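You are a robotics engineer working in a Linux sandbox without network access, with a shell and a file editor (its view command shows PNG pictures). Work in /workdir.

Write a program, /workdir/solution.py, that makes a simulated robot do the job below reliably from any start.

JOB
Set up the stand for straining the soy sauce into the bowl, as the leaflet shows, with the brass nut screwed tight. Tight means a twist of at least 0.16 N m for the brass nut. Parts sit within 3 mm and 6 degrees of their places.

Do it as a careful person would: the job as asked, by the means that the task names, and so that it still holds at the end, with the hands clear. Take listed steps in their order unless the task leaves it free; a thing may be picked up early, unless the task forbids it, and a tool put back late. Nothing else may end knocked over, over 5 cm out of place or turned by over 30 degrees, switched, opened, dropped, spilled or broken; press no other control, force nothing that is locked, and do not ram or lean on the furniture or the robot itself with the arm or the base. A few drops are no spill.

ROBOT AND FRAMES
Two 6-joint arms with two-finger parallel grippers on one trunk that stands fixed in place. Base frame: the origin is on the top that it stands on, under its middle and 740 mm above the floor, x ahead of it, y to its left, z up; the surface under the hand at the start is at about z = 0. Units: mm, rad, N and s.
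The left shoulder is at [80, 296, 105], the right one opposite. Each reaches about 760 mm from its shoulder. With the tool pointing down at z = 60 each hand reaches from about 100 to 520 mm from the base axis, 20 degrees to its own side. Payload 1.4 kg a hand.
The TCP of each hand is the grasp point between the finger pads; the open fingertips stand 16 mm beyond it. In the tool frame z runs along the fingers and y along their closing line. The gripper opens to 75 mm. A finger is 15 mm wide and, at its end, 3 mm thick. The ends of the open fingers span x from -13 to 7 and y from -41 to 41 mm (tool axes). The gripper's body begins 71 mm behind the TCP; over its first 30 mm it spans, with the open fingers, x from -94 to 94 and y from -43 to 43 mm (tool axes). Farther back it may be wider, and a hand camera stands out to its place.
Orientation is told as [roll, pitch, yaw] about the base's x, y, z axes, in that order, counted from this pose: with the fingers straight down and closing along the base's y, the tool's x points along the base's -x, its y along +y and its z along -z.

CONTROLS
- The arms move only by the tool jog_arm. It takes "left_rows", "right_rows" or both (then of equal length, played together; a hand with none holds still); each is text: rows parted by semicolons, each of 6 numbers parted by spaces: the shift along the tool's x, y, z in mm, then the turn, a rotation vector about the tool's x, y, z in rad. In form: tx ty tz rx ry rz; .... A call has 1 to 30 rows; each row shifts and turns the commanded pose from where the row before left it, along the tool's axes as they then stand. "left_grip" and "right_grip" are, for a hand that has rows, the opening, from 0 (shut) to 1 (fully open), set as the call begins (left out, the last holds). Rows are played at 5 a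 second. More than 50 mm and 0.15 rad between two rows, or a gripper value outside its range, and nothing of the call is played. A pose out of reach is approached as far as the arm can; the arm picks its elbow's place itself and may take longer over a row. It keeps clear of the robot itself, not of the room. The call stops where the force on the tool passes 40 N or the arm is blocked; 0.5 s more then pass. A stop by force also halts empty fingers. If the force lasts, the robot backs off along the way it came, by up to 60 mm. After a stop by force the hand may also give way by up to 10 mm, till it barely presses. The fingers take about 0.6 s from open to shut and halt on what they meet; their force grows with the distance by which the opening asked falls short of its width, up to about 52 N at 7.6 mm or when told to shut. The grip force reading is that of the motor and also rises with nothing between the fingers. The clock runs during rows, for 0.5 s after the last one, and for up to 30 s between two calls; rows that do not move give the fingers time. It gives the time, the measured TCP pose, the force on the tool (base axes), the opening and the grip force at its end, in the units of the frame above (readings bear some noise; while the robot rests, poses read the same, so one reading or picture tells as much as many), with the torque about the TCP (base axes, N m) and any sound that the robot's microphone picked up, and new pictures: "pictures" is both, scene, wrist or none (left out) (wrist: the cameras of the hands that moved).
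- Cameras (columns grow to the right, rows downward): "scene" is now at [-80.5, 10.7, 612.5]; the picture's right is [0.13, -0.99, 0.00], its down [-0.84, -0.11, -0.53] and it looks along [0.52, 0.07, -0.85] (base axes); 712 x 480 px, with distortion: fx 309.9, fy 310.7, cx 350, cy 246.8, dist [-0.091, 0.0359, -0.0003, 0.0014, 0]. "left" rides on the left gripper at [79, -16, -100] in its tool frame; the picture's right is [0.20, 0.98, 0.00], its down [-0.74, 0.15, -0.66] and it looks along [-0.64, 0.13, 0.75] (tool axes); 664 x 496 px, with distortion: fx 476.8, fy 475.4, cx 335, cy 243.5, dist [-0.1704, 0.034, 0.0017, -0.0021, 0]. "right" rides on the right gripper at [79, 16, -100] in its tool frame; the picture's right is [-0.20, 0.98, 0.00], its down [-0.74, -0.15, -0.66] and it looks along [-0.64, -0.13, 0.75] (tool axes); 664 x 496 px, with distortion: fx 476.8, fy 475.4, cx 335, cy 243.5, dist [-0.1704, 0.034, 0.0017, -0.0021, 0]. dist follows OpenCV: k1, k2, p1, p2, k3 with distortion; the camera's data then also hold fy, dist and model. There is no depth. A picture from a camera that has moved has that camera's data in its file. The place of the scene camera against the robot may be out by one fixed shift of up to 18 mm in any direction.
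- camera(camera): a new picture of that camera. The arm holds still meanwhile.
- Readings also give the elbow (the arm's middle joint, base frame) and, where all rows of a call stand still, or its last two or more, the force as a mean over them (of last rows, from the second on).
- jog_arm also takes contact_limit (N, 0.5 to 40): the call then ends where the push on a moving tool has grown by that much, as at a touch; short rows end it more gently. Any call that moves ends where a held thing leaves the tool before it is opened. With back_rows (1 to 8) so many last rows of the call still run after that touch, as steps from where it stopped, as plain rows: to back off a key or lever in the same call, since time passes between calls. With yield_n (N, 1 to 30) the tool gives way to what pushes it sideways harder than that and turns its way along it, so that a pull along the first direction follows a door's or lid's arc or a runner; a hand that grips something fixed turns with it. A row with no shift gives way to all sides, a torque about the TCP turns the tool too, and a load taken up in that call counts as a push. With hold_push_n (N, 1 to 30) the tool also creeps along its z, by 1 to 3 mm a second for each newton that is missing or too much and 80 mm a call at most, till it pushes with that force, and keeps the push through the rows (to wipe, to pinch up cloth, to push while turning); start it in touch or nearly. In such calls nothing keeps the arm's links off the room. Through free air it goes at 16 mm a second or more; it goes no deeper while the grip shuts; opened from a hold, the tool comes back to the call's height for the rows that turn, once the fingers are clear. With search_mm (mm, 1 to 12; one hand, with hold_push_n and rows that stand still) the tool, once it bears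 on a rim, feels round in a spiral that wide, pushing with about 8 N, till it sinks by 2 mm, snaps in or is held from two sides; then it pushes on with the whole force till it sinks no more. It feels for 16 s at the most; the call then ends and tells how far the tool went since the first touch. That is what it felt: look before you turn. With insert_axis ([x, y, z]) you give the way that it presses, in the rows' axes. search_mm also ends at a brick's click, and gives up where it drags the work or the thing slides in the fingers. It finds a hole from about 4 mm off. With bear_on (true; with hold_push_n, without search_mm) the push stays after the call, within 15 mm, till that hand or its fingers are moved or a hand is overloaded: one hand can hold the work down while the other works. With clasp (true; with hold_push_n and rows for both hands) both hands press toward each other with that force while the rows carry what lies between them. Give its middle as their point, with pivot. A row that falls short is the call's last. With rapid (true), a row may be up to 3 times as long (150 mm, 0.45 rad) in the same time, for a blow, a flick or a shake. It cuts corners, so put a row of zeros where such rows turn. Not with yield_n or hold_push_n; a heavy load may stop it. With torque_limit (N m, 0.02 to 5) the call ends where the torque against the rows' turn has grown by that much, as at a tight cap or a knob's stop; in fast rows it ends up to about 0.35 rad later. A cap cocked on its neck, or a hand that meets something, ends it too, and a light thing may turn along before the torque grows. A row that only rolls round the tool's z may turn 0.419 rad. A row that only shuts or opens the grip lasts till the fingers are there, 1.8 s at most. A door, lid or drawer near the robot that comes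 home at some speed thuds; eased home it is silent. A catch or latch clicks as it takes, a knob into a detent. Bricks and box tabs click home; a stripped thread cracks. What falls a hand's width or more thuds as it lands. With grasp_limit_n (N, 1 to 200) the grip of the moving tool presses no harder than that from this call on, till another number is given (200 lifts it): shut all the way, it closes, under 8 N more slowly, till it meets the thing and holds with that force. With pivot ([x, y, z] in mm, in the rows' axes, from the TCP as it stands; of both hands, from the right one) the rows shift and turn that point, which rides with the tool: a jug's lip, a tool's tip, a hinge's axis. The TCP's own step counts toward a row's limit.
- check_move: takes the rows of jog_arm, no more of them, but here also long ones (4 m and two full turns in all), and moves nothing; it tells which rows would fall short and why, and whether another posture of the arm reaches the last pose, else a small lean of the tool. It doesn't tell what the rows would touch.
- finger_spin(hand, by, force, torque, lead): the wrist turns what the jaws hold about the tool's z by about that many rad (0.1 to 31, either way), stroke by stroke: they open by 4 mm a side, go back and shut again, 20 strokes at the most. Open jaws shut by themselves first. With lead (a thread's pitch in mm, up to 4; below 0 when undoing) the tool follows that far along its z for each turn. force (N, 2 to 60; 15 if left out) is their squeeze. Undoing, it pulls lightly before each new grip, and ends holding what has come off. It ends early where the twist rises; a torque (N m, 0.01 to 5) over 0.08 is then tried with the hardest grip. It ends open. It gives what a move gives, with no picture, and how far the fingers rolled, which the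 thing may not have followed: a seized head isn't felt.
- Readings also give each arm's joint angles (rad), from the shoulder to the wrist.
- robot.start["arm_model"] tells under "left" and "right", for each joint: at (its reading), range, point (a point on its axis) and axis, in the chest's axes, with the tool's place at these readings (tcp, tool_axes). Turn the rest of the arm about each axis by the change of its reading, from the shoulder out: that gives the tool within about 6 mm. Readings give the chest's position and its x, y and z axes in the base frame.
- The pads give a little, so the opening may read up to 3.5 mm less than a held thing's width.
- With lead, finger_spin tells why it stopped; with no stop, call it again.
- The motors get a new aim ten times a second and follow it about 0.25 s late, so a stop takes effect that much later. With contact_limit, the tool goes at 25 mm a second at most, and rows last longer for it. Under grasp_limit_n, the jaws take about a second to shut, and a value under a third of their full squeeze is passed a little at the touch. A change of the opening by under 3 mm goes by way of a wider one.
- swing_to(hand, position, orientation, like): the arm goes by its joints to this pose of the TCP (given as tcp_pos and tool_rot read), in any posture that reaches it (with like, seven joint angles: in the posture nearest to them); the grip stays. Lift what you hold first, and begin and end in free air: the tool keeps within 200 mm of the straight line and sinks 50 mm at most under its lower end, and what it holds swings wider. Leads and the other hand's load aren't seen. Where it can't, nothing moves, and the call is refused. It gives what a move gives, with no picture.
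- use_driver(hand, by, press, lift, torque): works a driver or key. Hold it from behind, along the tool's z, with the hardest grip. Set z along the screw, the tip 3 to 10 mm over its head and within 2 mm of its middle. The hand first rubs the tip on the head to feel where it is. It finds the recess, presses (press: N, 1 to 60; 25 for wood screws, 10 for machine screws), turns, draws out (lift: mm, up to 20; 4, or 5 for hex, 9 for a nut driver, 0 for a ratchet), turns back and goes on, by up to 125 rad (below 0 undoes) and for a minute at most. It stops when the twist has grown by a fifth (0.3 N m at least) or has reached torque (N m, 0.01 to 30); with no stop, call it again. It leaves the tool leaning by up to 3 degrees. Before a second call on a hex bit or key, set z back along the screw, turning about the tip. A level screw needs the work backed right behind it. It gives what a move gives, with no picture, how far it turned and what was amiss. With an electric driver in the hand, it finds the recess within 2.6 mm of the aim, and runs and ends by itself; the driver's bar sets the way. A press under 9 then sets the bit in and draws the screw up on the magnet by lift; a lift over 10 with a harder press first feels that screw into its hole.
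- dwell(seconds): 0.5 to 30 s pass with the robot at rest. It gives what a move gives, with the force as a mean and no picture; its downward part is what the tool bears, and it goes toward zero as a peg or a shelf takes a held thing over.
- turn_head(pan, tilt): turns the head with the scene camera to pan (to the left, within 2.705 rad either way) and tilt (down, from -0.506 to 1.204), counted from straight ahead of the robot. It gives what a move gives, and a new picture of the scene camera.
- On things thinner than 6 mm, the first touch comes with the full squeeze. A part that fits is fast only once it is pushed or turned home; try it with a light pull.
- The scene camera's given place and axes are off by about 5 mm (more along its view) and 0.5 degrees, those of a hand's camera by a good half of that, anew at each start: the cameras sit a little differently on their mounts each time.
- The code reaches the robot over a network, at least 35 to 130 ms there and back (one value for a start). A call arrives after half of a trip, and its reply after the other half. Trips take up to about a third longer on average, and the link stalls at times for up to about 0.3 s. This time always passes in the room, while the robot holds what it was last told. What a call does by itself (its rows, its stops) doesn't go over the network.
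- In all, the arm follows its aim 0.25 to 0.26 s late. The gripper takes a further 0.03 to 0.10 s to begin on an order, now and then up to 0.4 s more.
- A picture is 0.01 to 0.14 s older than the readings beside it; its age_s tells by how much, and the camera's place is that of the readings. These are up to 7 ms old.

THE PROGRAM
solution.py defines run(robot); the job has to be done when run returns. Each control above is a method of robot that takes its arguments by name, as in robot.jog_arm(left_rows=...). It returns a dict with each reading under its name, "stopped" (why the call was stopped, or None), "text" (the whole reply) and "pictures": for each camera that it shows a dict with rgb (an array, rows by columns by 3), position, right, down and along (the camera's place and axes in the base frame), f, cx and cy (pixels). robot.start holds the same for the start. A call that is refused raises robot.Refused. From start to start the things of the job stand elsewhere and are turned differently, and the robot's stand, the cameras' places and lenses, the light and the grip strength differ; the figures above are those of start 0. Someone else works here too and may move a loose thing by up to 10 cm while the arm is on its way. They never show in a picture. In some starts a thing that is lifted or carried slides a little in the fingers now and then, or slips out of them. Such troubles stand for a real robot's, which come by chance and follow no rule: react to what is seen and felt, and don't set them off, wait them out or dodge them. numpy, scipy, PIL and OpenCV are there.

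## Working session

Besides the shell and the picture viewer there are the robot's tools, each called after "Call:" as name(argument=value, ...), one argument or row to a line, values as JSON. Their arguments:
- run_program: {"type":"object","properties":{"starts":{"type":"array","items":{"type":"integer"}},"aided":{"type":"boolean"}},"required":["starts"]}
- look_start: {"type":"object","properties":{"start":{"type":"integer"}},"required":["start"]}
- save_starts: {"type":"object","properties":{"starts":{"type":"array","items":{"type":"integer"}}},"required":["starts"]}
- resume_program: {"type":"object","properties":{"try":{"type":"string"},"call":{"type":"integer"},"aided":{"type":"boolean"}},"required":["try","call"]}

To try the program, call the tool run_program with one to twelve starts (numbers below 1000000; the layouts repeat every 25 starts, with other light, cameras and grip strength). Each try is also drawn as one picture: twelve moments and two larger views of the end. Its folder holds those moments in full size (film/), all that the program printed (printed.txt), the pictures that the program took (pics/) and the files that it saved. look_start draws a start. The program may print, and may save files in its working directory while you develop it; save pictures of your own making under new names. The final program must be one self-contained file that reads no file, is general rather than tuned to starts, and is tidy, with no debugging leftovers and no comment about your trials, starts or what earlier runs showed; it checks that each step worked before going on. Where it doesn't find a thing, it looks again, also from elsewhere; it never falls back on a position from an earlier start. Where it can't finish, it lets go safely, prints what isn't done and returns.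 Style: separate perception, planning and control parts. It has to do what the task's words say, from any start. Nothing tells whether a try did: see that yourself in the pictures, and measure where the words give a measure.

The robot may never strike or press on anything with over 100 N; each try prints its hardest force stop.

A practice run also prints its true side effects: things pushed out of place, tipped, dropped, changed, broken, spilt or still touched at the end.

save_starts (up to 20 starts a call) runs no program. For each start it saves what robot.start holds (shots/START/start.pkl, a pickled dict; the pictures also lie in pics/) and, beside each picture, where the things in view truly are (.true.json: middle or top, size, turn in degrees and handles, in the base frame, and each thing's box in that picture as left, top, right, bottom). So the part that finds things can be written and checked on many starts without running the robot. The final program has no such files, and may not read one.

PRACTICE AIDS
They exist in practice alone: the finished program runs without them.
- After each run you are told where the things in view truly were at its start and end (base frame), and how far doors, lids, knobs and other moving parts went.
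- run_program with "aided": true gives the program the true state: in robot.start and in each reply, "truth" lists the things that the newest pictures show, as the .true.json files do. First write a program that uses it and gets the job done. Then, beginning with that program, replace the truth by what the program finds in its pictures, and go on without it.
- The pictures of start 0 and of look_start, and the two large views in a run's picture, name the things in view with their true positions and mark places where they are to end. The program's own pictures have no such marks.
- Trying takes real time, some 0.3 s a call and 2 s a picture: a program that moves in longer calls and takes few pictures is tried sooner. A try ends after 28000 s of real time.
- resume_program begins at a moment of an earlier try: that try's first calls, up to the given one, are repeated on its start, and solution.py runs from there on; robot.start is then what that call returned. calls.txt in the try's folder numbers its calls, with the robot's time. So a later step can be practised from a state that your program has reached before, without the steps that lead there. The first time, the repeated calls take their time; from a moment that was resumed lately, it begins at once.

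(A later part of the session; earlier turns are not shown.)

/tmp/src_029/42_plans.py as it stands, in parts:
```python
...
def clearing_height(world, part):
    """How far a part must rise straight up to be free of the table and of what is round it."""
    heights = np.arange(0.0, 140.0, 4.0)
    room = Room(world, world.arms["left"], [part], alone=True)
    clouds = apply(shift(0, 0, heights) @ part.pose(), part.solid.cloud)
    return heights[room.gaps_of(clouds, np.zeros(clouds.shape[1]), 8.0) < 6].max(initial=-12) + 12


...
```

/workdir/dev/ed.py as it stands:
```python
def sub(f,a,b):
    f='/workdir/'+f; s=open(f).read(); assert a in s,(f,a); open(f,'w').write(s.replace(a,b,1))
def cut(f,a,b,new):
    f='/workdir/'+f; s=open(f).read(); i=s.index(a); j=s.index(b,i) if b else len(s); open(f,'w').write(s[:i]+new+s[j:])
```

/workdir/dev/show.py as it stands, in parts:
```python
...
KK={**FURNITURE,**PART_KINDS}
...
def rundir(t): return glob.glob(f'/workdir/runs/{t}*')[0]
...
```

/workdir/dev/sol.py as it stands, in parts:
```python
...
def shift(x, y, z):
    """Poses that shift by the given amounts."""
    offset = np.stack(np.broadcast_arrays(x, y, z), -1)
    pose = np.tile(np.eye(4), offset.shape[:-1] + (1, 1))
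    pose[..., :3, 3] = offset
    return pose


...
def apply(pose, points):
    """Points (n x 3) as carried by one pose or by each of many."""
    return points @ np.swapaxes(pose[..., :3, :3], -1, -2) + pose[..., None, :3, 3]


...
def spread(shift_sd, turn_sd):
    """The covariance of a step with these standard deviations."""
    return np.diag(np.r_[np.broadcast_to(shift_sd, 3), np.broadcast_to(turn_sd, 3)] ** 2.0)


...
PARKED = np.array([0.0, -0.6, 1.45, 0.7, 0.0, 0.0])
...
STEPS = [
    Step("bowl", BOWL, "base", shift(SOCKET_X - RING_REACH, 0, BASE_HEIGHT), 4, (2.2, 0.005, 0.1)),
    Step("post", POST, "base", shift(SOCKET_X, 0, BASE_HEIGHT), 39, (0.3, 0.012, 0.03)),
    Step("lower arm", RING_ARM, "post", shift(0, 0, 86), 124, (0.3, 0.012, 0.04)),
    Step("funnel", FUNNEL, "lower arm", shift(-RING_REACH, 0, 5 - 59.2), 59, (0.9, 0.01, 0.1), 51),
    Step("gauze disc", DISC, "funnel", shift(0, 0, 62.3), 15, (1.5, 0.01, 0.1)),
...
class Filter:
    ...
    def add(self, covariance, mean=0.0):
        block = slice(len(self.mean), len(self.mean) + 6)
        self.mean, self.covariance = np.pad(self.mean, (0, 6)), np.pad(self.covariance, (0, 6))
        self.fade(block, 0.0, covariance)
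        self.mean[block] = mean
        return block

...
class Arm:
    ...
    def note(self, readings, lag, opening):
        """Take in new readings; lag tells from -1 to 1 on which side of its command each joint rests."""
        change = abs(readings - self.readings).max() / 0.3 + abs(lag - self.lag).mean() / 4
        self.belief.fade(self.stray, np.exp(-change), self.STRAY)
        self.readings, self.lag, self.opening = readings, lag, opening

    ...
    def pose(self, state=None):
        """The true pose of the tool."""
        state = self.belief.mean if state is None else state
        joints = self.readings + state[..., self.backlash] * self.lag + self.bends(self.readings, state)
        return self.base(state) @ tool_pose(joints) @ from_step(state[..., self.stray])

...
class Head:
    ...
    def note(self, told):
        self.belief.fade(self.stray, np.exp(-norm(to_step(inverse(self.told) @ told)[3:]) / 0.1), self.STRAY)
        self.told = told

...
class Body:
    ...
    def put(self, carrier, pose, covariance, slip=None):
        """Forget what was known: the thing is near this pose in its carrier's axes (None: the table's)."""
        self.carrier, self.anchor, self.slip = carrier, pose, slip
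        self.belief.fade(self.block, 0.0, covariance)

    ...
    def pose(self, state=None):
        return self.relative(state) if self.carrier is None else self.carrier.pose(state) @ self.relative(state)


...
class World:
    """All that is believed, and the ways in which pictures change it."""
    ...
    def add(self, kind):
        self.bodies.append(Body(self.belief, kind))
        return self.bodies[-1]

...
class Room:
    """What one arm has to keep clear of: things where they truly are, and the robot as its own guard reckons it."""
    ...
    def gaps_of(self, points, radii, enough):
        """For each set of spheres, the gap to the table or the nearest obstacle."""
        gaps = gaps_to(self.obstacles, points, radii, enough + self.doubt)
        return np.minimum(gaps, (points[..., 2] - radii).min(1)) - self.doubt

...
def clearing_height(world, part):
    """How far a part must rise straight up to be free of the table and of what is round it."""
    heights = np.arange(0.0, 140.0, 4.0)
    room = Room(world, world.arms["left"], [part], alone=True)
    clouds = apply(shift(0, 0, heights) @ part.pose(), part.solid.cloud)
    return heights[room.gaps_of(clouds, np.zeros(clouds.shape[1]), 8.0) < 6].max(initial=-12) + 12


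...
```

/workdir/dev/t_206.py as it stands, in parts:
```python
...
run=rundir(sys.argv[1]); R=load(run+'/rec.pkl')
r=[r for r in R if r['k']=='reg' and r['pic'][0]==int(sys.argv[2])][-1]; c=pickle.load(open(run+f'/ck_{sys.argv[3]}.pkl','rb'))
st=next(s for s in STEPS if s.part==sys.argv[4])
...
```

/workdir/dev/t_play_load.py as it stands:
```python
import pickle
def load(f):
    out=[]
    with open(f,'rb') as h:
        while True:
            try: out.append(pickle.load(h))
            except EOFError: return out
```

```bash
cd /workdir; cat src/50_control.py; ls runs | tail -15; cat dev/t_cup.py | head -30; cat dev/x_dev.py
```

```text
# =============================================================================
# Control: soft joints with friction
# =============================================================================

STIFFNESS = np.array([80.0, 80.0, 80.0, 10.0, 10.0, 10.0])                # N m / rad
DRY_FRICTION = np.array([0.0053, 0.007, 0.008, 0.009, 0.010, 0.012])      # rad of lag
LOAD_FRICTION = np.array([0.0, 0.0018, 0.0019, 0.010, 0.006, 0.0])        # rad of lag per N m carried
SAG = np.array([0.0, 0.00033, 0.00062, 0.0014, 0.010, 0.0])               # rad per N m of the arm's own weight
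ROW_LIMIT = np.array([48.0, 0.145])                                       # mm and rad a row
RUN_UP = np.array([0.01, 0.015, 0.015, 0.015, -0.02, 0.02])               # rad that get a joint sliding smoothly
NO_FORCE = np.zeros(3)


def step_sizes(joints):
    """The shift and the turn of the tool between successive postures."""
    poses = tool_pose(joints)
    return norm(to_step(inverse(poses[:-1]) @ poses[1:]).reshape(-1, 2, 3))


def paced(corners, pace):
    """Postures along a path of straight joint moves, one for each row; pace is a share of the top speed."""
    share = np.linspace(0, 1, 12, endpoint=False)[:, None]
    dense = np.vstack([a + (b - a) * share for a, b in zip(corners, corners[1:])] + [corners[-1]])
    time = np.r_[0, np.cumsum((step_sizes(dense) / (pace * ROW_LIMIT)).max(1) + 1e-9)]
    rows = np.r_[0.5, np.ones(int(time[-1])), 0.6, 0.3, 0.1]
    marks = np.cumsum(rows) / rows.sum() * time[-1]
    return np.stack([np.interp(marks, time, column) for column in dense.T], 1)


def between(start, end, count):
    """Poses evenly along the straight way from one pose to another, without the first."""
    shares = np.arange(1, count + 1)[:, None] / count
    return start @ from_step(shares * to_step(inverse(start) @ end))


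def error_weights(tool, point):
    """Turns a step of the tool into a weighted error at a point that rides with it; sideways counts most."""
    return np.diag([1, 1, 0.4, 50, 50, 50]) @ block_diag(tool[:3, :3], tool[:3, :3]) @ adjoint(shift(*-point))


class Leads:
    """Learns for each joint by how much its command must lead: a steady bias, and a factor on its friction."""
    SCATTER = 0.0035

    def __init__(self):
        self.mean = np.tile([0.0, 1.0], (6, 1))
        self.covariance = np.tile(np.diag([0.004, 0.2]) ** 2, (6, 1, 1))

    def loosen(self, bias, factor):
        self.covariance[:, 0, 0] += np.square(bias)
        self.covariance[:, 1, 1] += factor ** 2

    def learn(self, rubbing, short):
        """Take in how far each joint fell short after moving against a signed friction (0 if it stood)."""
        slopes = np.c_[rubbing != 0, rubbing]
        shared = np.einsum("jab,jb->ja", self.covariance, slopes)
        gains = shared / ((shared * slopes).sum(1) + self.SCATTER ** 2)[:, None]
        self.mean += gains * np.clip(short, -0.04, 0.04)[:, None]
        self.mean[:, 1] = np.clip(self.mean[:, 1], 0.4, 2.0)
        self.covariance -= gains[:, :, None] * shared[:, None]


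class Hand:
    """Drives one arm: leads each joint by its friction and its load, so that it comes to rest where wanted."""

    def __init__(self, rig, arm):
        self.rig, self.arm, self.side = rig, arm, arm.side
        self.command = read_joints(rig.reply, self.side)
        self.way = np.zeros(6)   # the direction in which each joint last moved
        self.leads = Leads()

    def note(self, reply):
        readings = read_joints(reply, self.side)
        lag = (self.neutral(readings) - self.command) / (self.friction(readings) * self.leads.mean[:, 1])
        self.arm.note(readings, np.clip(lag, -1, 1), reply[self.side + "_gripper_width"])

    def friction(self, joints):
        return DRY_FRICTION + LOAD_FRICTION * abs(weight_torques(joints) + self.arm.load_torques(joints))

    def neutral(self, joints):
        """The commands that just bear the weights in some postures."""
        return joints - SAG * weight_torques(joints) - self.arm.load_torques(joints) / STIFFNESS + self.leads.mean[:, 0]

    def led(self, path, ways):
        """The commands that bring the joints to some postures, moving in the given directions."""
        return self.neutral(path) + ways * (self.friction(path) * self.leads.mean[:, 1] + self.arm.play)

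    def take_load(self, body):
        """Reckon with a held thing's weight from now on, or with none."""
        before = self.arm.load_torques(self.arm.posture)
        self.arm.load = body
        self.leads.mean[:, 0] *= body is not None
        self.leads.loosen(0.4 * abs(self.arm.load_torques(self.arm.posture) - before) / STIFFNESS, 0.0)

    def rows_for(self, commands):
        """The rows of jog_arm for joint commands, split where they are too long, and the command after each."""
        corners = np.vstack([self.command, commands])
        while len(long := np.nonzero((step_sizes(corners) > ROW_LIMIT).any(1))[0]):
            corners = np.insert(corners, long + 1, (corners[long] + corners[long + 1]) / 2, 0)
        poses = tool_pose(corners)
        return [" ".join(f"{value:.5f}" for value in row) for row in to_step(inverse(poses[:-1]) @ poses[1:])], corners[1:]

    def send(self, commands, **options):
        rows, commands = self.rows_for(np.clip(commands, JOINT_LOW, JOINT_HIGH))
        for first in range(0, len(rows), 30):
            self.command = commands[first:first + 30][-1]
            reply = self.rig.call("jog_arm", **{self.side + "_rows": ";".join(rows[first:first + 30])}, **options)
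            if reply["stopped"] or "out of reach" in reply["text"]:
                self.resync()
                raise Setback(f"the {self.side} arm was stopped: {reply['stopped'] or 'a row fell short'}")

    def resync(self):
        """Command the arm to where it stands, or a little back, so that the command is known again."""
        self.way = np.zeros(6)
        for back in (0, 12, 25):
            self.command = self.neutral(solve_joints(tool_pose(self.arm.readings) @ shift(0, 0, -back)))
            pose = ARM_FEET[self.side] @ tool_pose(self.command) @ inverse(DOWN)
            with suppress(Setback):
                self.rig.call("swing_to", hand=self.side, position=pose[:3, 3].tolist(),
                              orientation=Rotation.from_matrix(pose[:3, :3]).as_euler("xyz").tolist(),
                              like=self.rig.reply[self.side + "_joint angles"])
                return
        self.command = self.neutral(self.arm.readings)

    def follow(self, path, force=NO_FORCE, free=True, **options):
        """Follow postures, one a row, pushing with a force; free: touching nothing, so that errors can be learnt from."""
        if not np.isfinite(path).all():
            raise Setback(f"the {self.side} arm cannot reach so far")
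        marks, ways = self.arm.posture, []
        for posture in path:
            moving = abs(posture - marks) > 0.0012
            self.way, marks = np.where(moving, np.sign(posture - marks), self.way), np.where(moving, posture, marks)
            ways.append(self.way)
        moved = marks != self.arm.posture
        self.leads.loosen(0.001 + 0.003 * min(abs(path[-1] - self.arm.posture).max(), 1), 0.03)
        self.send(self.led(path, np.array(ways)) + tool_torques(path, np.zeros(3), force) / STIFFNESS, **options)
        if free:
            self.leads.learn(moved * self.way * self.friction(path[-1]), path[-1] - self.arm.posture)

    def travel(self, corners):
        """Go through free air by some postures."""
        self.follow(paced(corners, 0.5 if self.arm.load else 0.8))

    def glide(self, tool, speed=40.0, free=True):
        """Go straight to a pose of the tool, at so many mm a second."""
        start = self.arm.pose()
        size = norm(to_step(inverse(start) @ tool).reshape(2, 3)) @ (1, 120)
        path = self.arm.posture_for(between(start, tool, 1 + int(5 * size / speed)))
        self.follow(np.vstack([path, path[-1]]), free=free)

    def trim(self, tool, point, tolerance, tries=4):
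        """Bring a point that rides with the tool to where it is at a pose, moving as few joints as will do it."""
        subsets, weights = np.array(list(itertools.product((0, 1), repeat=6))), error_weights(tool, point)
        for _ in range(tries):
            posture = self.arm.posture
            error, slopes = weights @ to_step(inverse(self.arm.pose()) @ tool), weights @ tool_slopes(posture)
            changes = np.linalg.pinv(slopes * subsets[:, None]) @ error
            risks = norm(changes @ slopes.T - error) ** 2 + subsets @ norm(0.002 * slopes.T) ** 2
            if norm(error) < tolerance or risks.argmin() == 0:
                return
            chosen, change = subsets[risks.argmin()] > 0, changes[risks.argmin()]
            self.way = np.where(chosen, np.sign(change), self.way)
            self.leads.loosen(0.002 * chosen, 0.02)
            self.send(np.tile(np.where(chosen, self.led(posture + change, self.way), self.command), (2, 1)))
            self.leads.learn(chosen * self.way * self.friction(posture), posture + change - self.arm.posture)

    def swoop(self, tool, point, drop, free=True):
        """Bring a point of the tool straight down to where it is at a pose.

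        Each joint either slides steadily or is set beforehand and stands still,
        so that the errors repeat and can be learnt.
        """
        goal, weights = self.arm.posture_for(tool), error_weights(tool, point)
        if not np.isfinite(goal).all():
            raise Setback(f"the {self.side} arm cannot reach so far")
        slopes, upward = weights @ tool_slopes(goal), weights[:, :3] @ tool[2, :3]
        sliding = abs(np.linalg.pinv(slopes) @ upward) > 0.0015
        descent = goal + np.linspace(drop, 0, 1 + round(drop / 2.5))[:, None] * (np.linalg.pinv(slopes * sliding) @ upward)
        run_up = descent[0] + np.array([1, 1, 0.5])[:, None] * RUN_UP * ~sliding
        self.leads.loosen(0.003 * free, 0.0)
        self.follow(np.vstack([run_up, descent, goal]), free=free)

    def relax(self):
        """Take the strain out of the joints, leaving the tool where it is."""
        self.way = np.zeros(6)
        self.send(self.neutral(self.arm.posture)[None])

    def set_opening(self, opening, **options):
        grip = float(np.clip(opening / FULL_OPENING, 0, 1))
        self.send(self.command[None], **{self.side + "_grip": grip}, **options)

    def close(self, force):
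        self.set_opening(0.0, grasp_limit_n=force)


class Rig:
    """The robot's controls; every reply is passed on to the world's beliefs."""

    def __init__(self, robot, world):
        self.robot, self.world, self.reply = robot, world, robot.start
        self.hands = {side: Hand(self, arm) for side, arm in world.arms.items()}
        for hand in self.hands.values():
            hand.note(self.reply)

    def call(self, control, **arguments):
        try:
            reply = getattr(self.robot, control)(**arguments)
        except self.robot.Refused as refusal:
            raise Setback(f"{control} was refused: {refusal}") from refusal
        if "left_joint angles" in reply:
            self.reply = reply
            for hand in self.hands.values():
                hand.note(reply)
        return reply

    def picture(self, name):
        return self.call("camera", camera=name)["pictures"][name]

    def other(self, hand):
        return next(other for other in self.hands.values() if other is not hand)

    def go(self, hand, posture):
        """Take an arm round all obstacles to a posture."""
        if abs(hand.arm.posture - posture).max() > 0.03:
            hand.travel(Room(self.world, hand.arm).route(posture))

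    def park(self, hand):
        self.go(hand, PARKED)

    def unfold(self):
        """Raise both arms from where they start, without knowing yet what stands near them."""
        for hand in self.hands.values():
            hand.resync()
            start = hand.arm.posture
            hand.travel([start, start - (0, 0.6, 0, 0, 0, 0), PARKED])
028_start221
028_start222
028_start223
029_start300
029_start301
029_start302
029_start305
029_start307
029_start308
029_start309
029_start311
029_start312
029_start313
029_start314
029_start324
from show import *
def fake(run,n):
    run=rundir(run); R=load(run+'/rec.pkl'); M=picmap(run,R); key=[k for k in M if k[0]==n][0]; v=View(pic(run,*M[key])); r=[r for r in R if r['k']=='reg' and r['pic'][0]==n][-1]
    W=World(); W.head.camera=lambda s=None:r['cam']; v.source=W.head; W.recall=lambda v:None; B={}
    for k,p in r['bodies']: B[k]=W.add(KK[k]); B[k].put(None,p,spread(1,.01))
    for s,(t,o) in r['tools'].items(): v.covered|=v.silhouette(finger_solid(o),inverse(r['cam'])@t,3)
    v.covered[415:]=True; v.white=v.daylight(); return W,v,B
if __name__=='__main__':
  for run,n,k in [('024_start101',n,'cup') for n in (585,592,597,599,605,609)]+[('024_start124',400,'nut'),('024_start107',414,'nut'),('024_start107',420,'nut')]:
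    W,v,B=fake(run,n); s=sight(W,v,KK[k],KK[k].centre(B[k].pose())[:2],25,[B[k]]); f=Fit(v,[KK[k].solid],(inverse(v.source.camera())@s.pose)[None],resting_spread(KK[k],s.pose)).solve()
    print(run,n,k,round(s.score,2),KK[k].centre(s.pose),round(tilt_of(s.pose),3),f.support)
  for run,n in (('024_start108',587),('024_start108',615),('024_start108',834),('024_start112',619)):
    W,v,B=fake(run,n); f=Fit(v,[CUP.solid],(inverse(v.source.camera())@B['cup'].pose())[None],spread(3,.08)).solve(); P=v.source.camera()@f.poses[0]; print(n,f.support,P[:3,3]-B['upper arm'].pose()[:3,3],P[:2,2]*1e3)
# ---- development wrapper: logs, checkpoints
import pickle, time, traceback, io, sys
np.set_printoptions(precision=1, suppress=True, linewidth=200)
class D: n=0; log=None; rec=None; t=0; scout=None; t0=time.time(); pic=None; truth={}; step=STEPS[0]
def say(*a):
    if D.log is None: D.log=open('log.txt','w'); D.rec=open('rec.pkl','wb')
    print(f'[{D.n} {D.t:.0f}s]',*a,file=D.log,flush=True)
def nm(b): return next((k for k,v in D.scout.things.items() if v is b),'?')
def wrap(cls,name):
    def deco(f):
        old=getattr(cls,name); setattr(cls,name,lambda self,*a,**k: f(old,self,*a,**k))
    return deco
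@wrap(Scout,'__init__')
def _(old,self,rig):
    old(self,rig); D.scout=self; say('start')
@wrap(Rig,'call')
def _(old,self,control,**k):
    D.n+=1
    if D.n>1400: raise RuntimeError('too many calls')
    r=old(self,control,**k); D.t=r.get('t',D.t)
    if r.get('pictures'): D.pic=(D.n,list(r['pictures'])[0])
    if r.get('stopped'): say('STOPPED',r['stopped'])
    for line in r.get('text','').split('\n'):
        if 'sound' in line.lower() or 'heard' in line.lower(): say('SOUND',line)
    if D.rec: pickle.dump(dict(k='call',n=D.n,control=control,args=k,rep={a:b for a,b in r.items() if a not in('pictures',)},cmd={s:h.command for s,h in self.hands.items()},post={s:h.arm.posture for s,h in self.hands.items()}),D.rec)
    return r
@wrap(World,'register')
def _(old,self,view,bodies,*a,**k):
    self.recall(view); c0=view.source.camera(); t0=time.time()
    v=old(self,view,bodies,*a,**k); c1=view.source.camera()
    held=''
    for b in bodies:
        if isinstance(b.carrier,Arm) and b in v: held+=f' held {to_step(b.anchor@from_step(self.belief.mean[b.block])@inverse(b.anchor))*[1,1,1,1e3,1e3,1e3]}'
    say('  reg',D.pic,to_step(inverse(c0)@c1)*[1,1,1,1e3,1e3,1e3],f'{time.time()-t0:.1f}s',' '.join(f'{nm(b)[:7]}:{s:.2f}' for b,s in v.items()),held)
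    pickle.dump(dict(k='reg',pic=D.pic,cam=c1,bodies=[(nm(b),b.pose()) for b in self.bodies],verdict={nm(b):s for b,s in v.items()},tools={s:(a.pose(),a.opening) for s,a in self.arms.items()}),D.rec); D.rec.flush()
    return v
@wrap(World,'relocate')
def _(old,self,view,body,*a,**k):
    p=body.pose(); r=old(self,view,body,*a,**k); say('RELOCATE',nm(body),r,to_step(inverse(p)@body.pose())*[1,1,1,1e3,1e3,1e3]); return r
@wrap(Body,'loosen')
def _(old,self,share=1.0):
    if share==1: say('SLIP',nm(self))
    old(self,share)
@wrap(World,'align_fingers')
def _(old,self,arm,p):
    s=old(self,arm,p); say('fingers',arm.side,f'{s:.2f}',self.belief.mean[arm.mount]*[1,1,1,1e3,1e3,1e3]); return s
@wrap(Scout,'note')
def _(old,self,name,kind,p):
    say('note',name,kind.centre(p),f'tilt {tilt_of(p):.2f}'); return old(self,name,kind,p)
@wrap(Scout,'confirm')
def _(old,self,view,name,*a):
    s=old(self,view,name,*a); say('confirm',name,f'{s:.2f}',self.things[name].trusted); return s
@wrap(Scout,'seek')
def _(old,self,name,thorough):
    say('SEEK',name,thorough); return old(self,name,thorough)
@wrap(Scout,'aim')
def _(old,self,*a,**k):
    h=old(self,*a,**k)
    if h: c=h.arm.camera(); say('aim',h.side,a[0],'dir',np.round(c[:3,2],2).tolist(),f'range {norm(c[:3,3]-a[0]):.0f}')
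    else: say('NO VIEWPOINT',a[0])
    return h
def err(h,tool):
    p=h.arm.pose(); return np.r_[p[:3,3]-tool[:3,3],to_step(p@inverse(tool))[3:]*1e3]
@wrap(Hand,'glide')
def _(old,self,tool,*a,**k):
    d=tool[:3,3]-self.arm.pose()[:3,3]; old(self,tool,*a,**k); say('glide',self.side,d,'err',err(self,tool),'F',self.rig.reply[self.side+'_force'],self.arm.opening)
@wrap(Hand,'trim')
def _(old,self,tool,point,*a,**k):
    n=D.n; old(self,tool,point,*a,**k); say('trim',D.n-n,'err',(apply(self.arm.pose(),point[None])-apply(tool,point[None]))[0],err(self,tool)[3:],'bias',self.leads.mean[:,0]*1e3,'f',np.round(self.leads.mean[:,1],2).tolist())
@wrap(Hand,'travel')
def _(old,self,c):
    old(self,c); say('travel',self.side,len(c),np.round(c[-1],2).tolist(),'short',(c[-1]-self.arm.posture)*1e3)
@wrap(Hand,'set_opening')
def _(old,self,o,**k):
    old(self,o,**k); say('opening',self.side,o,'->',self.arm.opening,self.rig.reply[self.side+'_gripper_force'])
@wrap(Insertion,'wiggle')
def _(old,self,tool,push):
    p=self.hand.arm.pose(); old(self,tool,push); say('WIGGLE',push,err(self.hand,p))
@wrap(Insertion,'line_up')
def _(old,self,nudge):
    say('LINEUP',nudge); old(self,nudge)
@wrap(Porter,'measure_hold')
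def _(old,self,h,c):
    r=old(self,h,c); p=h.arm.load; st=D.step; off=inverse(self.things[st.host].pose()@st.seat)@p.pose()
    g=inverse(p.relative()); say('hold',nm(p),r,'tcp',g[:3,3],'z',np.round(g[:3,2],2).tolist(),'| off',apply(off,np.array([(0,0,st.mouth)]))[0]-(0,0,st.mouth),off[:2,2]*1e3,f'yaw {np.arctan2(off[1,0],off[0,0])*1e3:.0f}'); return r
@wrap(Porter,'set_down')
def _(old,self,h,p):
    say('SETDOWN',p[:3,3],f'tilt {tilt_of(p):.2f}'); old(self,h,p)
@wrap(Assembler,'sits')
def _(old,self,st):
    r=old(self,st); say('seat',st.part,bool(r),self.seat_error(st)*[1,1,1,1e3,1e3,1e3]); return r
@wrap(Assembler,'complete')
def _(old,self,st):
    D.step=st; say('=====',st.part); old(self,st); say('DONE',st.part,f'real {time.time()-D.t0:.0f}s'); checkpoint(st.part.split()[0])
@wrap(Scout,'survey')
def _(old,self):
    say('survey'); old(self); checkpoint('survey')
_oi=Setback.__init__
def _si(self,*a): _oi(self,*a); say('SETBACK',*a)
Setback.__init__=_si
KINDS=[*FURNITURE.values(),*PART_KINDS.values()]
def checkpoint(tag):
    s=D.scout; W=s.world; ref=lambda c: None if c is None else c.side if isinstance(c,Arm) else nm(c)
    pickle.dump(dict(n=D.n,mean=W.belief.mean,cov=W.belief.covariance,white=W.casts,depth=W.table_depth,told=W.head.told,
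        bodies=[(nm(b),KINDS.index(b.kind),ref(b.carrier),b.anchor,b.trusted,b.slip) for b in W.bodies],
        arms={k:(a.readings,a.lag,a.opening,ref(a.load),a.looks) for k,a in W.arms.items()},
        hands={k:(h.command,h.way,h.leads.mean,h.leads.covariance) for k,h in s.rig.hands.items()}),open(f'ck_{tag}.pkl','wb'))
    say('CHECKPOINT',tag,D.n)
def restore(robot,path):
    c=pickle.load(open(path,'rb')) if isinstance(path,str) else pickle.loads(path)
    class R0:
        start=robot.start if 'left_joint angles' in robot.start else robot.dwell(seconds=.5)
        def __getattr__(s,k): return getattr(robot,k)
    A=Assembler(R0()); W,s,rig=A.world,A.scout,A.rig; D.n=c['n']+('left_joint angles' not in robot.start); say('restored')
    for name,k,*_ in c['bodies']: s.things[name]=W.add(KINDS[k])
    get=lambda r: None if r is None else W.arms.get(r) or s.things[r]
    for name,_,car,anchor,tr,slip in c['bodies']: b=s.things[name]; b.carrier,b.anchor,b.trusted,b.slip=get(car),anchor,tr,slip
    W.belief.mean,W.belief.covariance,W.casts,W.table_depth,W.head.told=c['mean'],c['cov'],{k:v for k,v in c['white'].items() if isinstance(v,list)},c['depth'],c['told']
    for k,a in W.arms.items(): a.readings,a.lag,a.opening,l,a.looks=c['arms'][k]; a.load=get(l)
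    for k,h in rig.hands.items(): h.command,h.way,h.leads.mean,h.leads.covariance=c['hands'][k]
    return A
_run=run
def run(robot):
    try: (RUN if 'RUN' in globals() else _run)(robot)
    except BaseException as e:
        say(traceback.format_exc()); print(traceback.format_exc()[-600:])
    print(f'end {D.n} calls {D.t:.0f}s real {time.time()-D.t0:.0f}s')
@wrap(Hand,'swoop')
def _(old,self,tool,point,*a,**k):
    old(self,tool,point,*a,**k); say('swoop err',(apply(self.arm.pose(),point[None])-apply(tool,point[None]))[0],err(self,tool)[3:],'bias',self.leads.mean[:,0]*1e3,'f',np.round(self.leads.mean[:,1],2).tolist())
@wrap(Screwing,'sweep')
def _(old,self,h,**k):
    old(self,h,**k); r=self.rig.reply; s=self.hand.side; say('sweep',round(h[-1],2),'err',err(self.hand,self.tools(h[-1])),'F',r[s+'_force'],'M',r[s+'_moment'],self.hand.arm.opening,r[s+'_gripper_force'])
@wrap(Assembler,'seek_on_seat')
def _(old,self,st):
    say('SEEKSEAT',st.part); old(self,st); say('SEEKSEAT ->',self.things[st.part].trusted,self.seat_error(st)*[1,1,1,1e3,1e3,1e3])
@wrap(Screwing,'watch')
def _(old,self,*a):
    old(self,*a); say('NUT',(self.nut.relative()-self.step.seat)[:3,3].round(2).tolist(),self.nut.relative()[:2,2]*1e3,'hand err',err(self.hand,self.tools(self.headings[0])))
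@wrap(World,'orient')
def _(old,self,view,body):
    p=body.pose(); r=old(self,view,body); d=inverse(p)@body.pose()
    if body.kind.handle: say('ORIENT',bool(r),f'{np.degrees(np.arctan2(d[1,0],d[0,0])):.0f}')
    return r
```

```bash
cd /workdir/dev; cat > t_ch.py <<'EOF'
from t_cup import *
run=rundir(sys.argv[1]); R=load(run+'/rec.pkl')
r=[r for r in R if r['k']=='reg' and r['pic'][0]==int(sys.argv[2])][-1]; c=pickle.load(open(run+f'/ck_{sys.argv[3]}.pkl','rb'))
st=next(s for s in STEPS if s.part==sys.argv[4])
W=World(); B={}
for k,p in r['bodies']: B[k]=W.add(KK[k]); B[k].put(None,p,spread(1,.01)); B[k].trusted=k not in('tub','leaflet')
print({b[0]:b[4] for b in c['bodies']}, {k:v[-1] for k,v in c['arms'].items()})
for a in W.arms.values(): a.note(PARKED.copy(),np.zeros(6),75); a.looks=9
for k,a in W.arms.items():
    for blk in (a.foot,a.offsets,a.flex): W.belief.mean[blk]=c['mean'][blk]
part=B[st.part]
print(part.pose()[:3,3], clearing_height(W,part))
heights = np.arange(0.0, 140.0, 4.0)
room = Room(W, W.arms["left"], [part], alone=True)
clouds = apply(shift(0, 0, heights) @ part.pose(), part.solid.cloud)
print(room.gaps_of(clouds, np.zeros(clouds.shape[1]), 8.0).round(1))
EOF
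python3 t_ch.py 029_start309 229 funnel "gauze disc"; grep -n "clearing_height" ../src/*; sed -n '/=====.*gauze/,$p' ../runs/029_start309/log.txt | cut -c1-220 | head -50
```

```text
{'base': np.True_, 'green board': np.True_, 'blue board': np.True_, 'leaflet': False, 'tub': False, 'post': True, 'bowl': True, 'spacer': True, 'gauze disc': True, 'nut': True, 'basket': True, 'lower arm': True, 'upper arm': True, 'cup': np.True_, 'funnel': True} {'left': 60, 'right': 55}
[ 166.5  -256.6     0.26] 140.0
[-0.1  3.9  7.9  8.   8.   8.   8.   8.   8.   8.   8.   8.   8.   8.   8.   8.   8.   7.6  5.8  4.2  2.8  1.7  0.8  0.2 -0.2 -0.3 -0.2  0.2  0.8  1.7  2.8  4.1  5.6
  7.4  8. ]
../src/42_plans.py:140:def clearing_height(world, part):
../src/62_porter.py:80:        rise = max(LIFT, clearing_height(self.world, part))
../src/70_job.py:94:        hand.glide(shift(0, 0, clearing_height(self.world, part)) @ hand.arm.pose())
[219 516s] ===== gauze disc
[219 516s] SETBACK no way was found to take it up
[221 557s] travel right 3 [-0.31, 0.08, 2.23, 1.42, 0.25, 0.87] short [ 4.  -5.3  0.8 -0.4 -5.9 11.5]
[221 557s] aim right [ 164.9 -253.9    8.1] dir [-0.31, -0.25, -0.92] range 200
[222 557s]   reg (222, 'right') [ 0.3  0.  -0.1 -1.2  0.6 -2.7] 3.3s blue bo:0.86 
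[222 557s] note gauze disc [ 165.1 -254.4    8.9] tilt 0.01
[222 557s]   reg (222, 'right') [ 0.1 -0.1  0.5 -0.2  0.6  0.1] 2.1s gauze d:0.82 
[222 557s] confirm gauze disc 1.22 True
[222 557s] SETBACK no way was found to take it up
[223 590s] travel left 3 [-1.17, 0.14, 2.1, 0.07, -0.51, -1.53] short [ -2.9 -14.7  13.4 -20.1   3.2 -17.1]
[223 590s] aim left [ 164.9 -254.5    7.8] dir [0.48, -0.51, -0.71] range 291
[224 590s]   reg (224, 'left') [-1.2  0.8  0.3 -3.   1.7  1.3] 3.6s blue bo:0.58 basket:0.83 cup:0.70 
[224 590s] note gauze disc [ 165.7 -255.2    7.3] tilt 0.01
[224 590s]   reg (224, 'left') [ 0. -0.  0. -0. -0.  0.] 0.7s gauze d:0.81 
[224 590s] confirm gauze disc 1.23 True
[224 590s] SETBACK no way was found to take it up
[224 590s] aim left [ 165.7 -255.2    7.3] dir [0.48, -0.51, -0.71] range 292
[225 590s]   reg (225, 'left') [0. 0. 0. 0. 0. 0.] 0.5s blue bo:0.31 basket:0.10 cup:0.19 
[225 590s] note gauze disc [ 164.5 -251.     4.7] tilt 0.00
[225 590s]   reg (225, 'left') [-0.2  0.  -0.1  0.1  0.3 -0.5] 0.2s gauze d:0.86 
[225 590s] confirm gauze disc 1.25 True
[225 590s] SETBACK no way was found to take it up
[226 652s] travel left 2 [-1.17, 0.12, 2.12, 0.05, -0.51, -1.53] short [ 3.9 -5.9  3.7  0.5 -4.  -4.3]
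[226 652s] aim left [ 163.8 -249.7    6.5] dir [0.49, -0.52, -0.7] range 293
[227 652s]   reg (227, 'left') [-0.   0.4  0.2  0.1  3.5  0.8] 0.8s blue bo:0.61 basket:0.83 cup:0.67 
[227 652s] note gauze disc [ 165.8 -255.6    7.3] tilt 0.01
[227 652s]   reg (227, 'left') [ 0.  0.  0.  0. -0.  0.] 1.2s gauze d:0.83 
[227 652s] confirm gauze disc 1.24 True
[227 652s] SETBACK no way was found to take it up
[227 652s] aim left [ 165.8 -255.6    7.4] dir [0.49, -0.52, -0.7] range 296
[228 652s]   reg (228, 'left') [ 0.5 -0.1 -0.1 -0.4  0.5  0.3] 0.3s blue bo:0.80 basket:0.71 cup:0.63 
[228 652s] note gauze disc [ 166.5 -256.6    7.4] tilt 0.01
[228 652s]   reg (228, 'left') [ 0. -0.  0. -0. -0.  0.] 0.5s gauze d:0.82 
[228 652s] confirm gauze disc 1.24 True
[228 652s] SETBACK no way was found to take it up
[228 652s] aim left [ 166.5 -256.6    7.4] dir [0.49, -0.52, -0.7] range 297
[229 652s]   reg (229, 'left') [ 0.2 -0.  -0.2 -0.1  0.1 -0.3] 0.4s blue bo:0.77 basket:0.84 cup:0.64 
[229 652s] note gauze disc [ 166.5 -256.6    7.2] tilt 0.01
[229 652s]   reg (229, 'left') [-0.  0. -0.  0.  0. -0.] 0.2s gauze d:0.80 
[229 652s] confirm gauze disc 1.25 True
[229 652s] SETBACK no way was found to take it up
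[229 652s] SETBACK the gauze disc could not be fitted
[230 748s] travel left 2 [0.0, -0.6, 1.45, 0.7, 0.0, 0.0] short [  5.7   6.6  -4.4 -16.1 -10.1  -7.2]
[231 754s] travel right 2 [0.0, -0.6, 1.45, 0.7, 0.0, 0.0] short [ 12.5  10.1   0.2   1.2 -16.3  -2.6]
```

```bash
cd /workdir/dev; cat > t_tx.py <<'EOF'
from show import *
run=rundir(sys.argv[1]); R=load(run+'/rec.pkl')
for n in map(int,sys.argv[2:]):
    r=[r for r in R if r['k']=='call' and r['n']==n][0]
    print(n,r['control'],{k:(v if len(str(v))<200 else str(len(v.split(';')))+' rows') for k,v in r['args'].items()}); print(r['rep']['text'][:900]); print('cmd',r['cmd'],'post',r['post']); print()
EOF
python3 t_tx.py 029_start305 590; python3 t_tx.py 029_start324 700 705
```

```text
590 swing_to {'hand': 'left', 'position': [196.59993224082723, 144.58548505342915, 92.9777737809504], 'orientation': [0.374753263109009, -0.561381263391884, -1.5371102602216524], 'like': [0.986, -0.764, 0.0, 2.539, 0.705, 1.625, -0.459]}
t: 1399.1
left_tcp_pos: [196.7, 144.5, 91.7]
left_tool_rot: [0.372, -0.562, -1.531]
left_force: [-1.0, -0.5, -0.3]
left_moment: [-0.03, 0.0, 0.03]
left_gripper_width: 75.1
left_gripper_force: 0.1
left_joint angles: [0.986, -0.764, 0.0, 2.539, 0.705, 1.625, -0.454]
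left_elbow: [-29.8, 434.1, 297.2]
right_tcp_pos: [314.9, -301.5, 487.6]
right_tool_rot: [2.782, -1.552, -2.796]
right_force: [0.3, -0.1, -0.1]
right_moment: [-0.01, 0.01, 0.03]
right_gripper_width: 75.2
right_gripper_force: 0.1
right_joint angles: [0.007, -0.613, 0.0, 1.468, 0.696, 1.592, 0.007]
right_elbow: [-70.5, -301.9, 318.5]
chest position: [0.0, -0.0, 105.0]
chest axes: [[1.0, 0.0, 0.0], [0.0, 1.0, 0.0], [0.0, 0.0, 1.0]]
head pan, tilt: [0.602, 0.998]
cmd {'left': array([-0.99, -0.77,  2.53,  0.71,  0.05,  0.46]), 'right': array([-0.  , -0.62,  1.45,  0.73, -0.03,  0.02])} post {'left': array([-0.99, -0.76,  2.54,  0.7 ,  0.05,  0.45]), 'right': array([ 0.01, -0.61,  1.47,  0.7 , -0.02,  0.01])}

700 swing_to {'hand': 'right', 'position': [99.8333438349954, -192.0976657248103, 82.49691332578092], 'orientation': [0.07777312333602276, -0.415507990777203, 0.4369154801457847], 'like': [1.318, -0.888, 0.0, 2.501, 1.194, 1.829, 0.819]}
t: 1697.0
left_tcp_pos: [312.1, 309.8, 495.9]
left_tool_rot: [1.817, -1.532, -1.789]
left_force: [0.7, 1.5, 0.2]
left_moment: [0.03, 0.09, -0.05]
left_gripper_width: 74.6
left_gripper_force: 0.0
left_joint angles: [-0.042, -0.581, 0.0, 1.395, 0.749, 1.555, -0.038]
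left_elbow: [-65.4, 295.9, 322.8]
right_tcp_pos: [99.3, -191.5, 81.8]
right_tool_rot: [0.082, -0.414, 0.442]
right_force: [3.4, -2.1, -0.6]
right_moment: [0.03, -0.01, 0.08]
right_gripper_width: 67.4
right_gripper_force: 0.1
right_joint angles: [1.325, -0.885, 0.0, 2.501, 1.19, 1.831, 0.82]
right_elbow: [14.1, -479.9, 271.4]
chest position: [-0.1, -0.0, 105.2]
chest axes: [[1.0, 0.0, 0.0], [0.0, 1.0, 0.0], [0.0, 0.0, 1.0]]
head pan, tilt: [0.6, 1.002]
cmd {'left': array([ 0.02, -0.59,  1.39,  0.7 ,  0.01,  0.04]), 'right': array([ 1.33, -0.88,  2.5 ,  1.2 , -0.27,  0.83])} post {'left': array([ 0.04, -0.58,  1.39,  0.75, -0.02,  0.04]), 'right': array([ 1.33, -0.88,  2.5 ,  1.19, -0.26,  0.82])}

705 swing_to {'hand': 'right', 'position': [99.39964334994372, -190.45721526100326, 82.56547516422592], 'orientation': [0.07930450300824418, -0.4177806399837962, 0.4386483621844849], 'like': [1.328, -0.883, 0.0, 2.501, 1.19, 1.833, 0.826]}
t: 1716.7
left_tcp_pos: [316.0, 302.2, 490.4]
left_tool_rot: [2.374, -1.555, -2.364]
left_force: [1.0, 2.6, 4.3]
left_moment: [0.08, 0.1, -0.06]
left_gripper_width: 74.6
left_gripper_force: 0.1
left_joint angles: [0.002, -0.595, 0.0, 1.438, 0.717, 1.583, -0.01]
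left_elbow: [-68.2, 300.7, 324.7]
right_tcp_pos: [99.2, -191.2, 81.5]
right_tool_rot: [0.079, -0.41, 0.443]
right_force: [0.3, 0.4, -0.1]
right_moment: [0.04, 0.04, 0.01]
right_gripper_width: 67.4
right_gripper_force: 0.0
right_joint angles: [1.328, -0.876, 0.0, 2.499, 1.189, 1.833, 0.826]
right_elbow: [14.5, -475.4, 273.2]
chest position: [-0.1, -0.0, 105.2]
chest axes: [[1.0, 0.0, 0.0], [0.0, 1.0, 0.0], [0.0, 0.0, 1.0]]
head pan, tilt: [0.6, 1.002]
cmd {'left': array([-0.02, -0.6 ,  1.45,  0.67,  0.03,  0.02]), 'right': array([ 1.34, -0.88,  2.5 ,  1.19, -0.27,  0.84])} post {'left': array([-0.  , -0.59,  1.44,  0.72,  0.01,  0.01]), 'right': array([ 1.33, -0.87,  2.5 ,  1.19, -0.26,  0.83])}
```

```bash
cd /workdir; python3 - <<'EOF'
import sys; sys.path.insert(0,'dev')
from ed import *
sub('src/42_plans.py','''    return heights[room.gaps_of(clouds, np.zeros(clouds.shape[1]), 8.0) < 6].max(initial=-12) + 12
''','''    return heights[room.gaps_of(clouds, np.zeros(clouds.shape[1]), 8.0) > 6].min(initial=heights[-1]) + 8
''')
EOF
python3 build.py; cd dev; python3 t_ch.py 029_start309 229 funnel "gauze disc" | tail -3;  python3 t_tx.py 029_start305 589 | cut -c1-600; python3 t_tx.py 029_start324 699 704 | cut -c1-600
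```

```text
[ 166.5  -256.6     0.26] 16.0
[-0.1  3.9  7.9  8.   8.   8.   8.   8.   8.   8.   8.   8.   8.   8.   8.   8.   8.   7.6  5.8  4.2  2.8  1.7  0.8  0.2 -0.2 -0.3 -0.2  0.2  0.8  1.7  2.8  4.1  5.6
  7.4  8. ]
589 jog_arm {'left_rows': '16 rows'}
t: 1398.3
left_tcp_pos: [196.5, 144.6, 91.6]
left_tool_rot: [0.374, -0.56, -1.536]
left_force: [2.9, -1.1, 2.8]
left_moment: [-0.01, -0.1, -0.02]
left_gripper_width: 75.1
left_gripper_force: 0.0
left_joint angles: [0.986, -0.764, 0.0, 2.539, 0.705, 1.625, -0.459]
left_elbow: [-29.8, 434.1, 297.2]
left hand out of reach, approached as far as the arm can: row 15 (row 15: the arm would meet the robot's body; short by 4.0 mm and 0.017 rad)
right_tcp_pos: [314.9, -301.5, 487.6]
right_tool_rot: [2.782, -1.552, -2.796]
right_force: [0.1, 0.0, -0.4]
right_moment: [0.0, 0.02, -0.01]
right_gripper_width: 75.2
right_gripper_force: 0.1
right_joint angles: [0.007, -0.613, 0.0, 1.468, 0.696, 1.592, 0.007]
right_elbow: [-70.5, -301.9, 318.5]
left joints allow a turn about the tool's z of: [1.745, 0.0]
chest position: [0.0, -0.0, 105.0]
chest axes: [[1.0, 0.0, 0.0], [0.0, 1.0, 0.0], [0.0, 0.0, 1.0]]
hea
cmd {'left': array([-1.  , -0.78,  2.56,  0.72,  0.04,  0.43]), 'right': array([-0.  , -0.62,  1.45,  0.73, -0.03,  0.02])} post {'left': array([-0.98, -0.76,  2.54,  0.71,  0.05,  0.46]), 'right': array([ 0.01, -0.61,  1.47,  0.7 , -0.02,  0.01])}

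699 jog_arm {'right_rows': '6 rows'}
t: 1696.2
left_tcp_pos: [312.1, 309.8, 495.8]
left_tool_rot: [1.81, -1.532, -1.784]
left_force: [-0.1, -0.8, 0.0]
left_moment: [0.04, 0.14, -0.04]
left_gripper_width: 74.6
left_gripper_force: 0.1
left_joint angles: [-0.042, -0.581, 0.0, 1.395, 0.749, 1.555, -0.038]
left_elbow: [-65.4, 295.9, 322.8]
right_tcp_pos: [99.5, -192.8, 81.8]
right_tool_rot: [0.08, -0.412, 0.44]
right_force: [-2.9, -0.1, 2.4]
right_moment: [-0.08, 0.02, -0.07]
right_gripper_width: 67.4
right_gripper_force: 0.1
right_joint angles: [1.318, -0.888, 0.0, 2.501, 1.194, 1.829, 0.819]
right_elbow: [12.4, -479.2, 272.8]
right hand out of reach, approached as far as the arm can: row 2 (row 2: the arm would meet the robot's body; short by 4.0 mm and 0.0 rad)
right joints allow a turn about the tool's z of: [0.0, -0.524]
chest position: [-0.1, -0.0, 105.2]
chest axes: [[1.0, 0.0, 0.0], [0.0, 1.0, 0.0], [0.0, 0.0, 1.0]]
head
cmd {'left': array([ 0.02, -0.59,  1.39,  0.7 ,  0.01,  0.04]), 'right': array([ 1.25, -0.85,  2.6 ,  1.05, -0.23,  0.74])} post {'left': array([ 0.04, -0.58,  1.39,  0.75, -0.02,  0.04]), 'right': array([ 1.32, -0.89,  2.5 ,  1.19, -0.26,  0.82])}

704 jog_arm {'right_rows': '5 rows'}
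t: 1715.8
left_tcp_pos: [315.9, 302.2, 490.5]
left_tool_rot: [2.377, -1.555, -2.367]
left_force: [-0.4, 1.8, 4.0]
left_moment: [0.05, 0.13, -0.06]
left_gripper_width: 74.6
left_gripper_force: 0.0
left_joint angles: [0.002, -0.595, 0.0, 1.436, 0.717, 1.583, -0.01]
left_elbow: [-68.2, 300.7, 324.7]
right_tcp_pos: [99.0, -191.1, 81.9]
right_tool_rot: [0.082, -0.414, 0.441]
right_force: [1.0, -0.9, 2.2]
right_moment: [-0.03, 0.04, 0.02]
right_gripper_width: 67.4
right_gripper_force: 0.0
right_joint angles: [1.328, -0.883, 0.0, 2.501, 1.19, 1.833, 0.826]
right_elbow: [17.6, -478.6, 271.3]
right hand out of reach, approached as far as the arm can: row 1 (row 1: the arm would meet the robot's body; short by 6.0 mm and 0.017 rad)
right joints allow a turn about the tool's z of: [0.0, -0.524]
chest position: [-0.1, -0.0, 105.2]
chest axes: [[1.0, 0.0, 0.0], [0.0, 1.0, 0.0], [0.0, 0.0, 1.0]]
head 
cmd {'left': array([-0.02, -0.6 ,  1.45,  0.67,  0.03,  0.02]), 'right': array([ 1.26, -0.85,  2.6 ,  1.05, -0.23,  0.74])} post {'left': array([-0.  , -0.59,  1.44,  0.72,  0.01,  0.01]), 'right': array([ 1.33, -0.88,  2.5 ,  1.19, -0.26,  0.83])}
```

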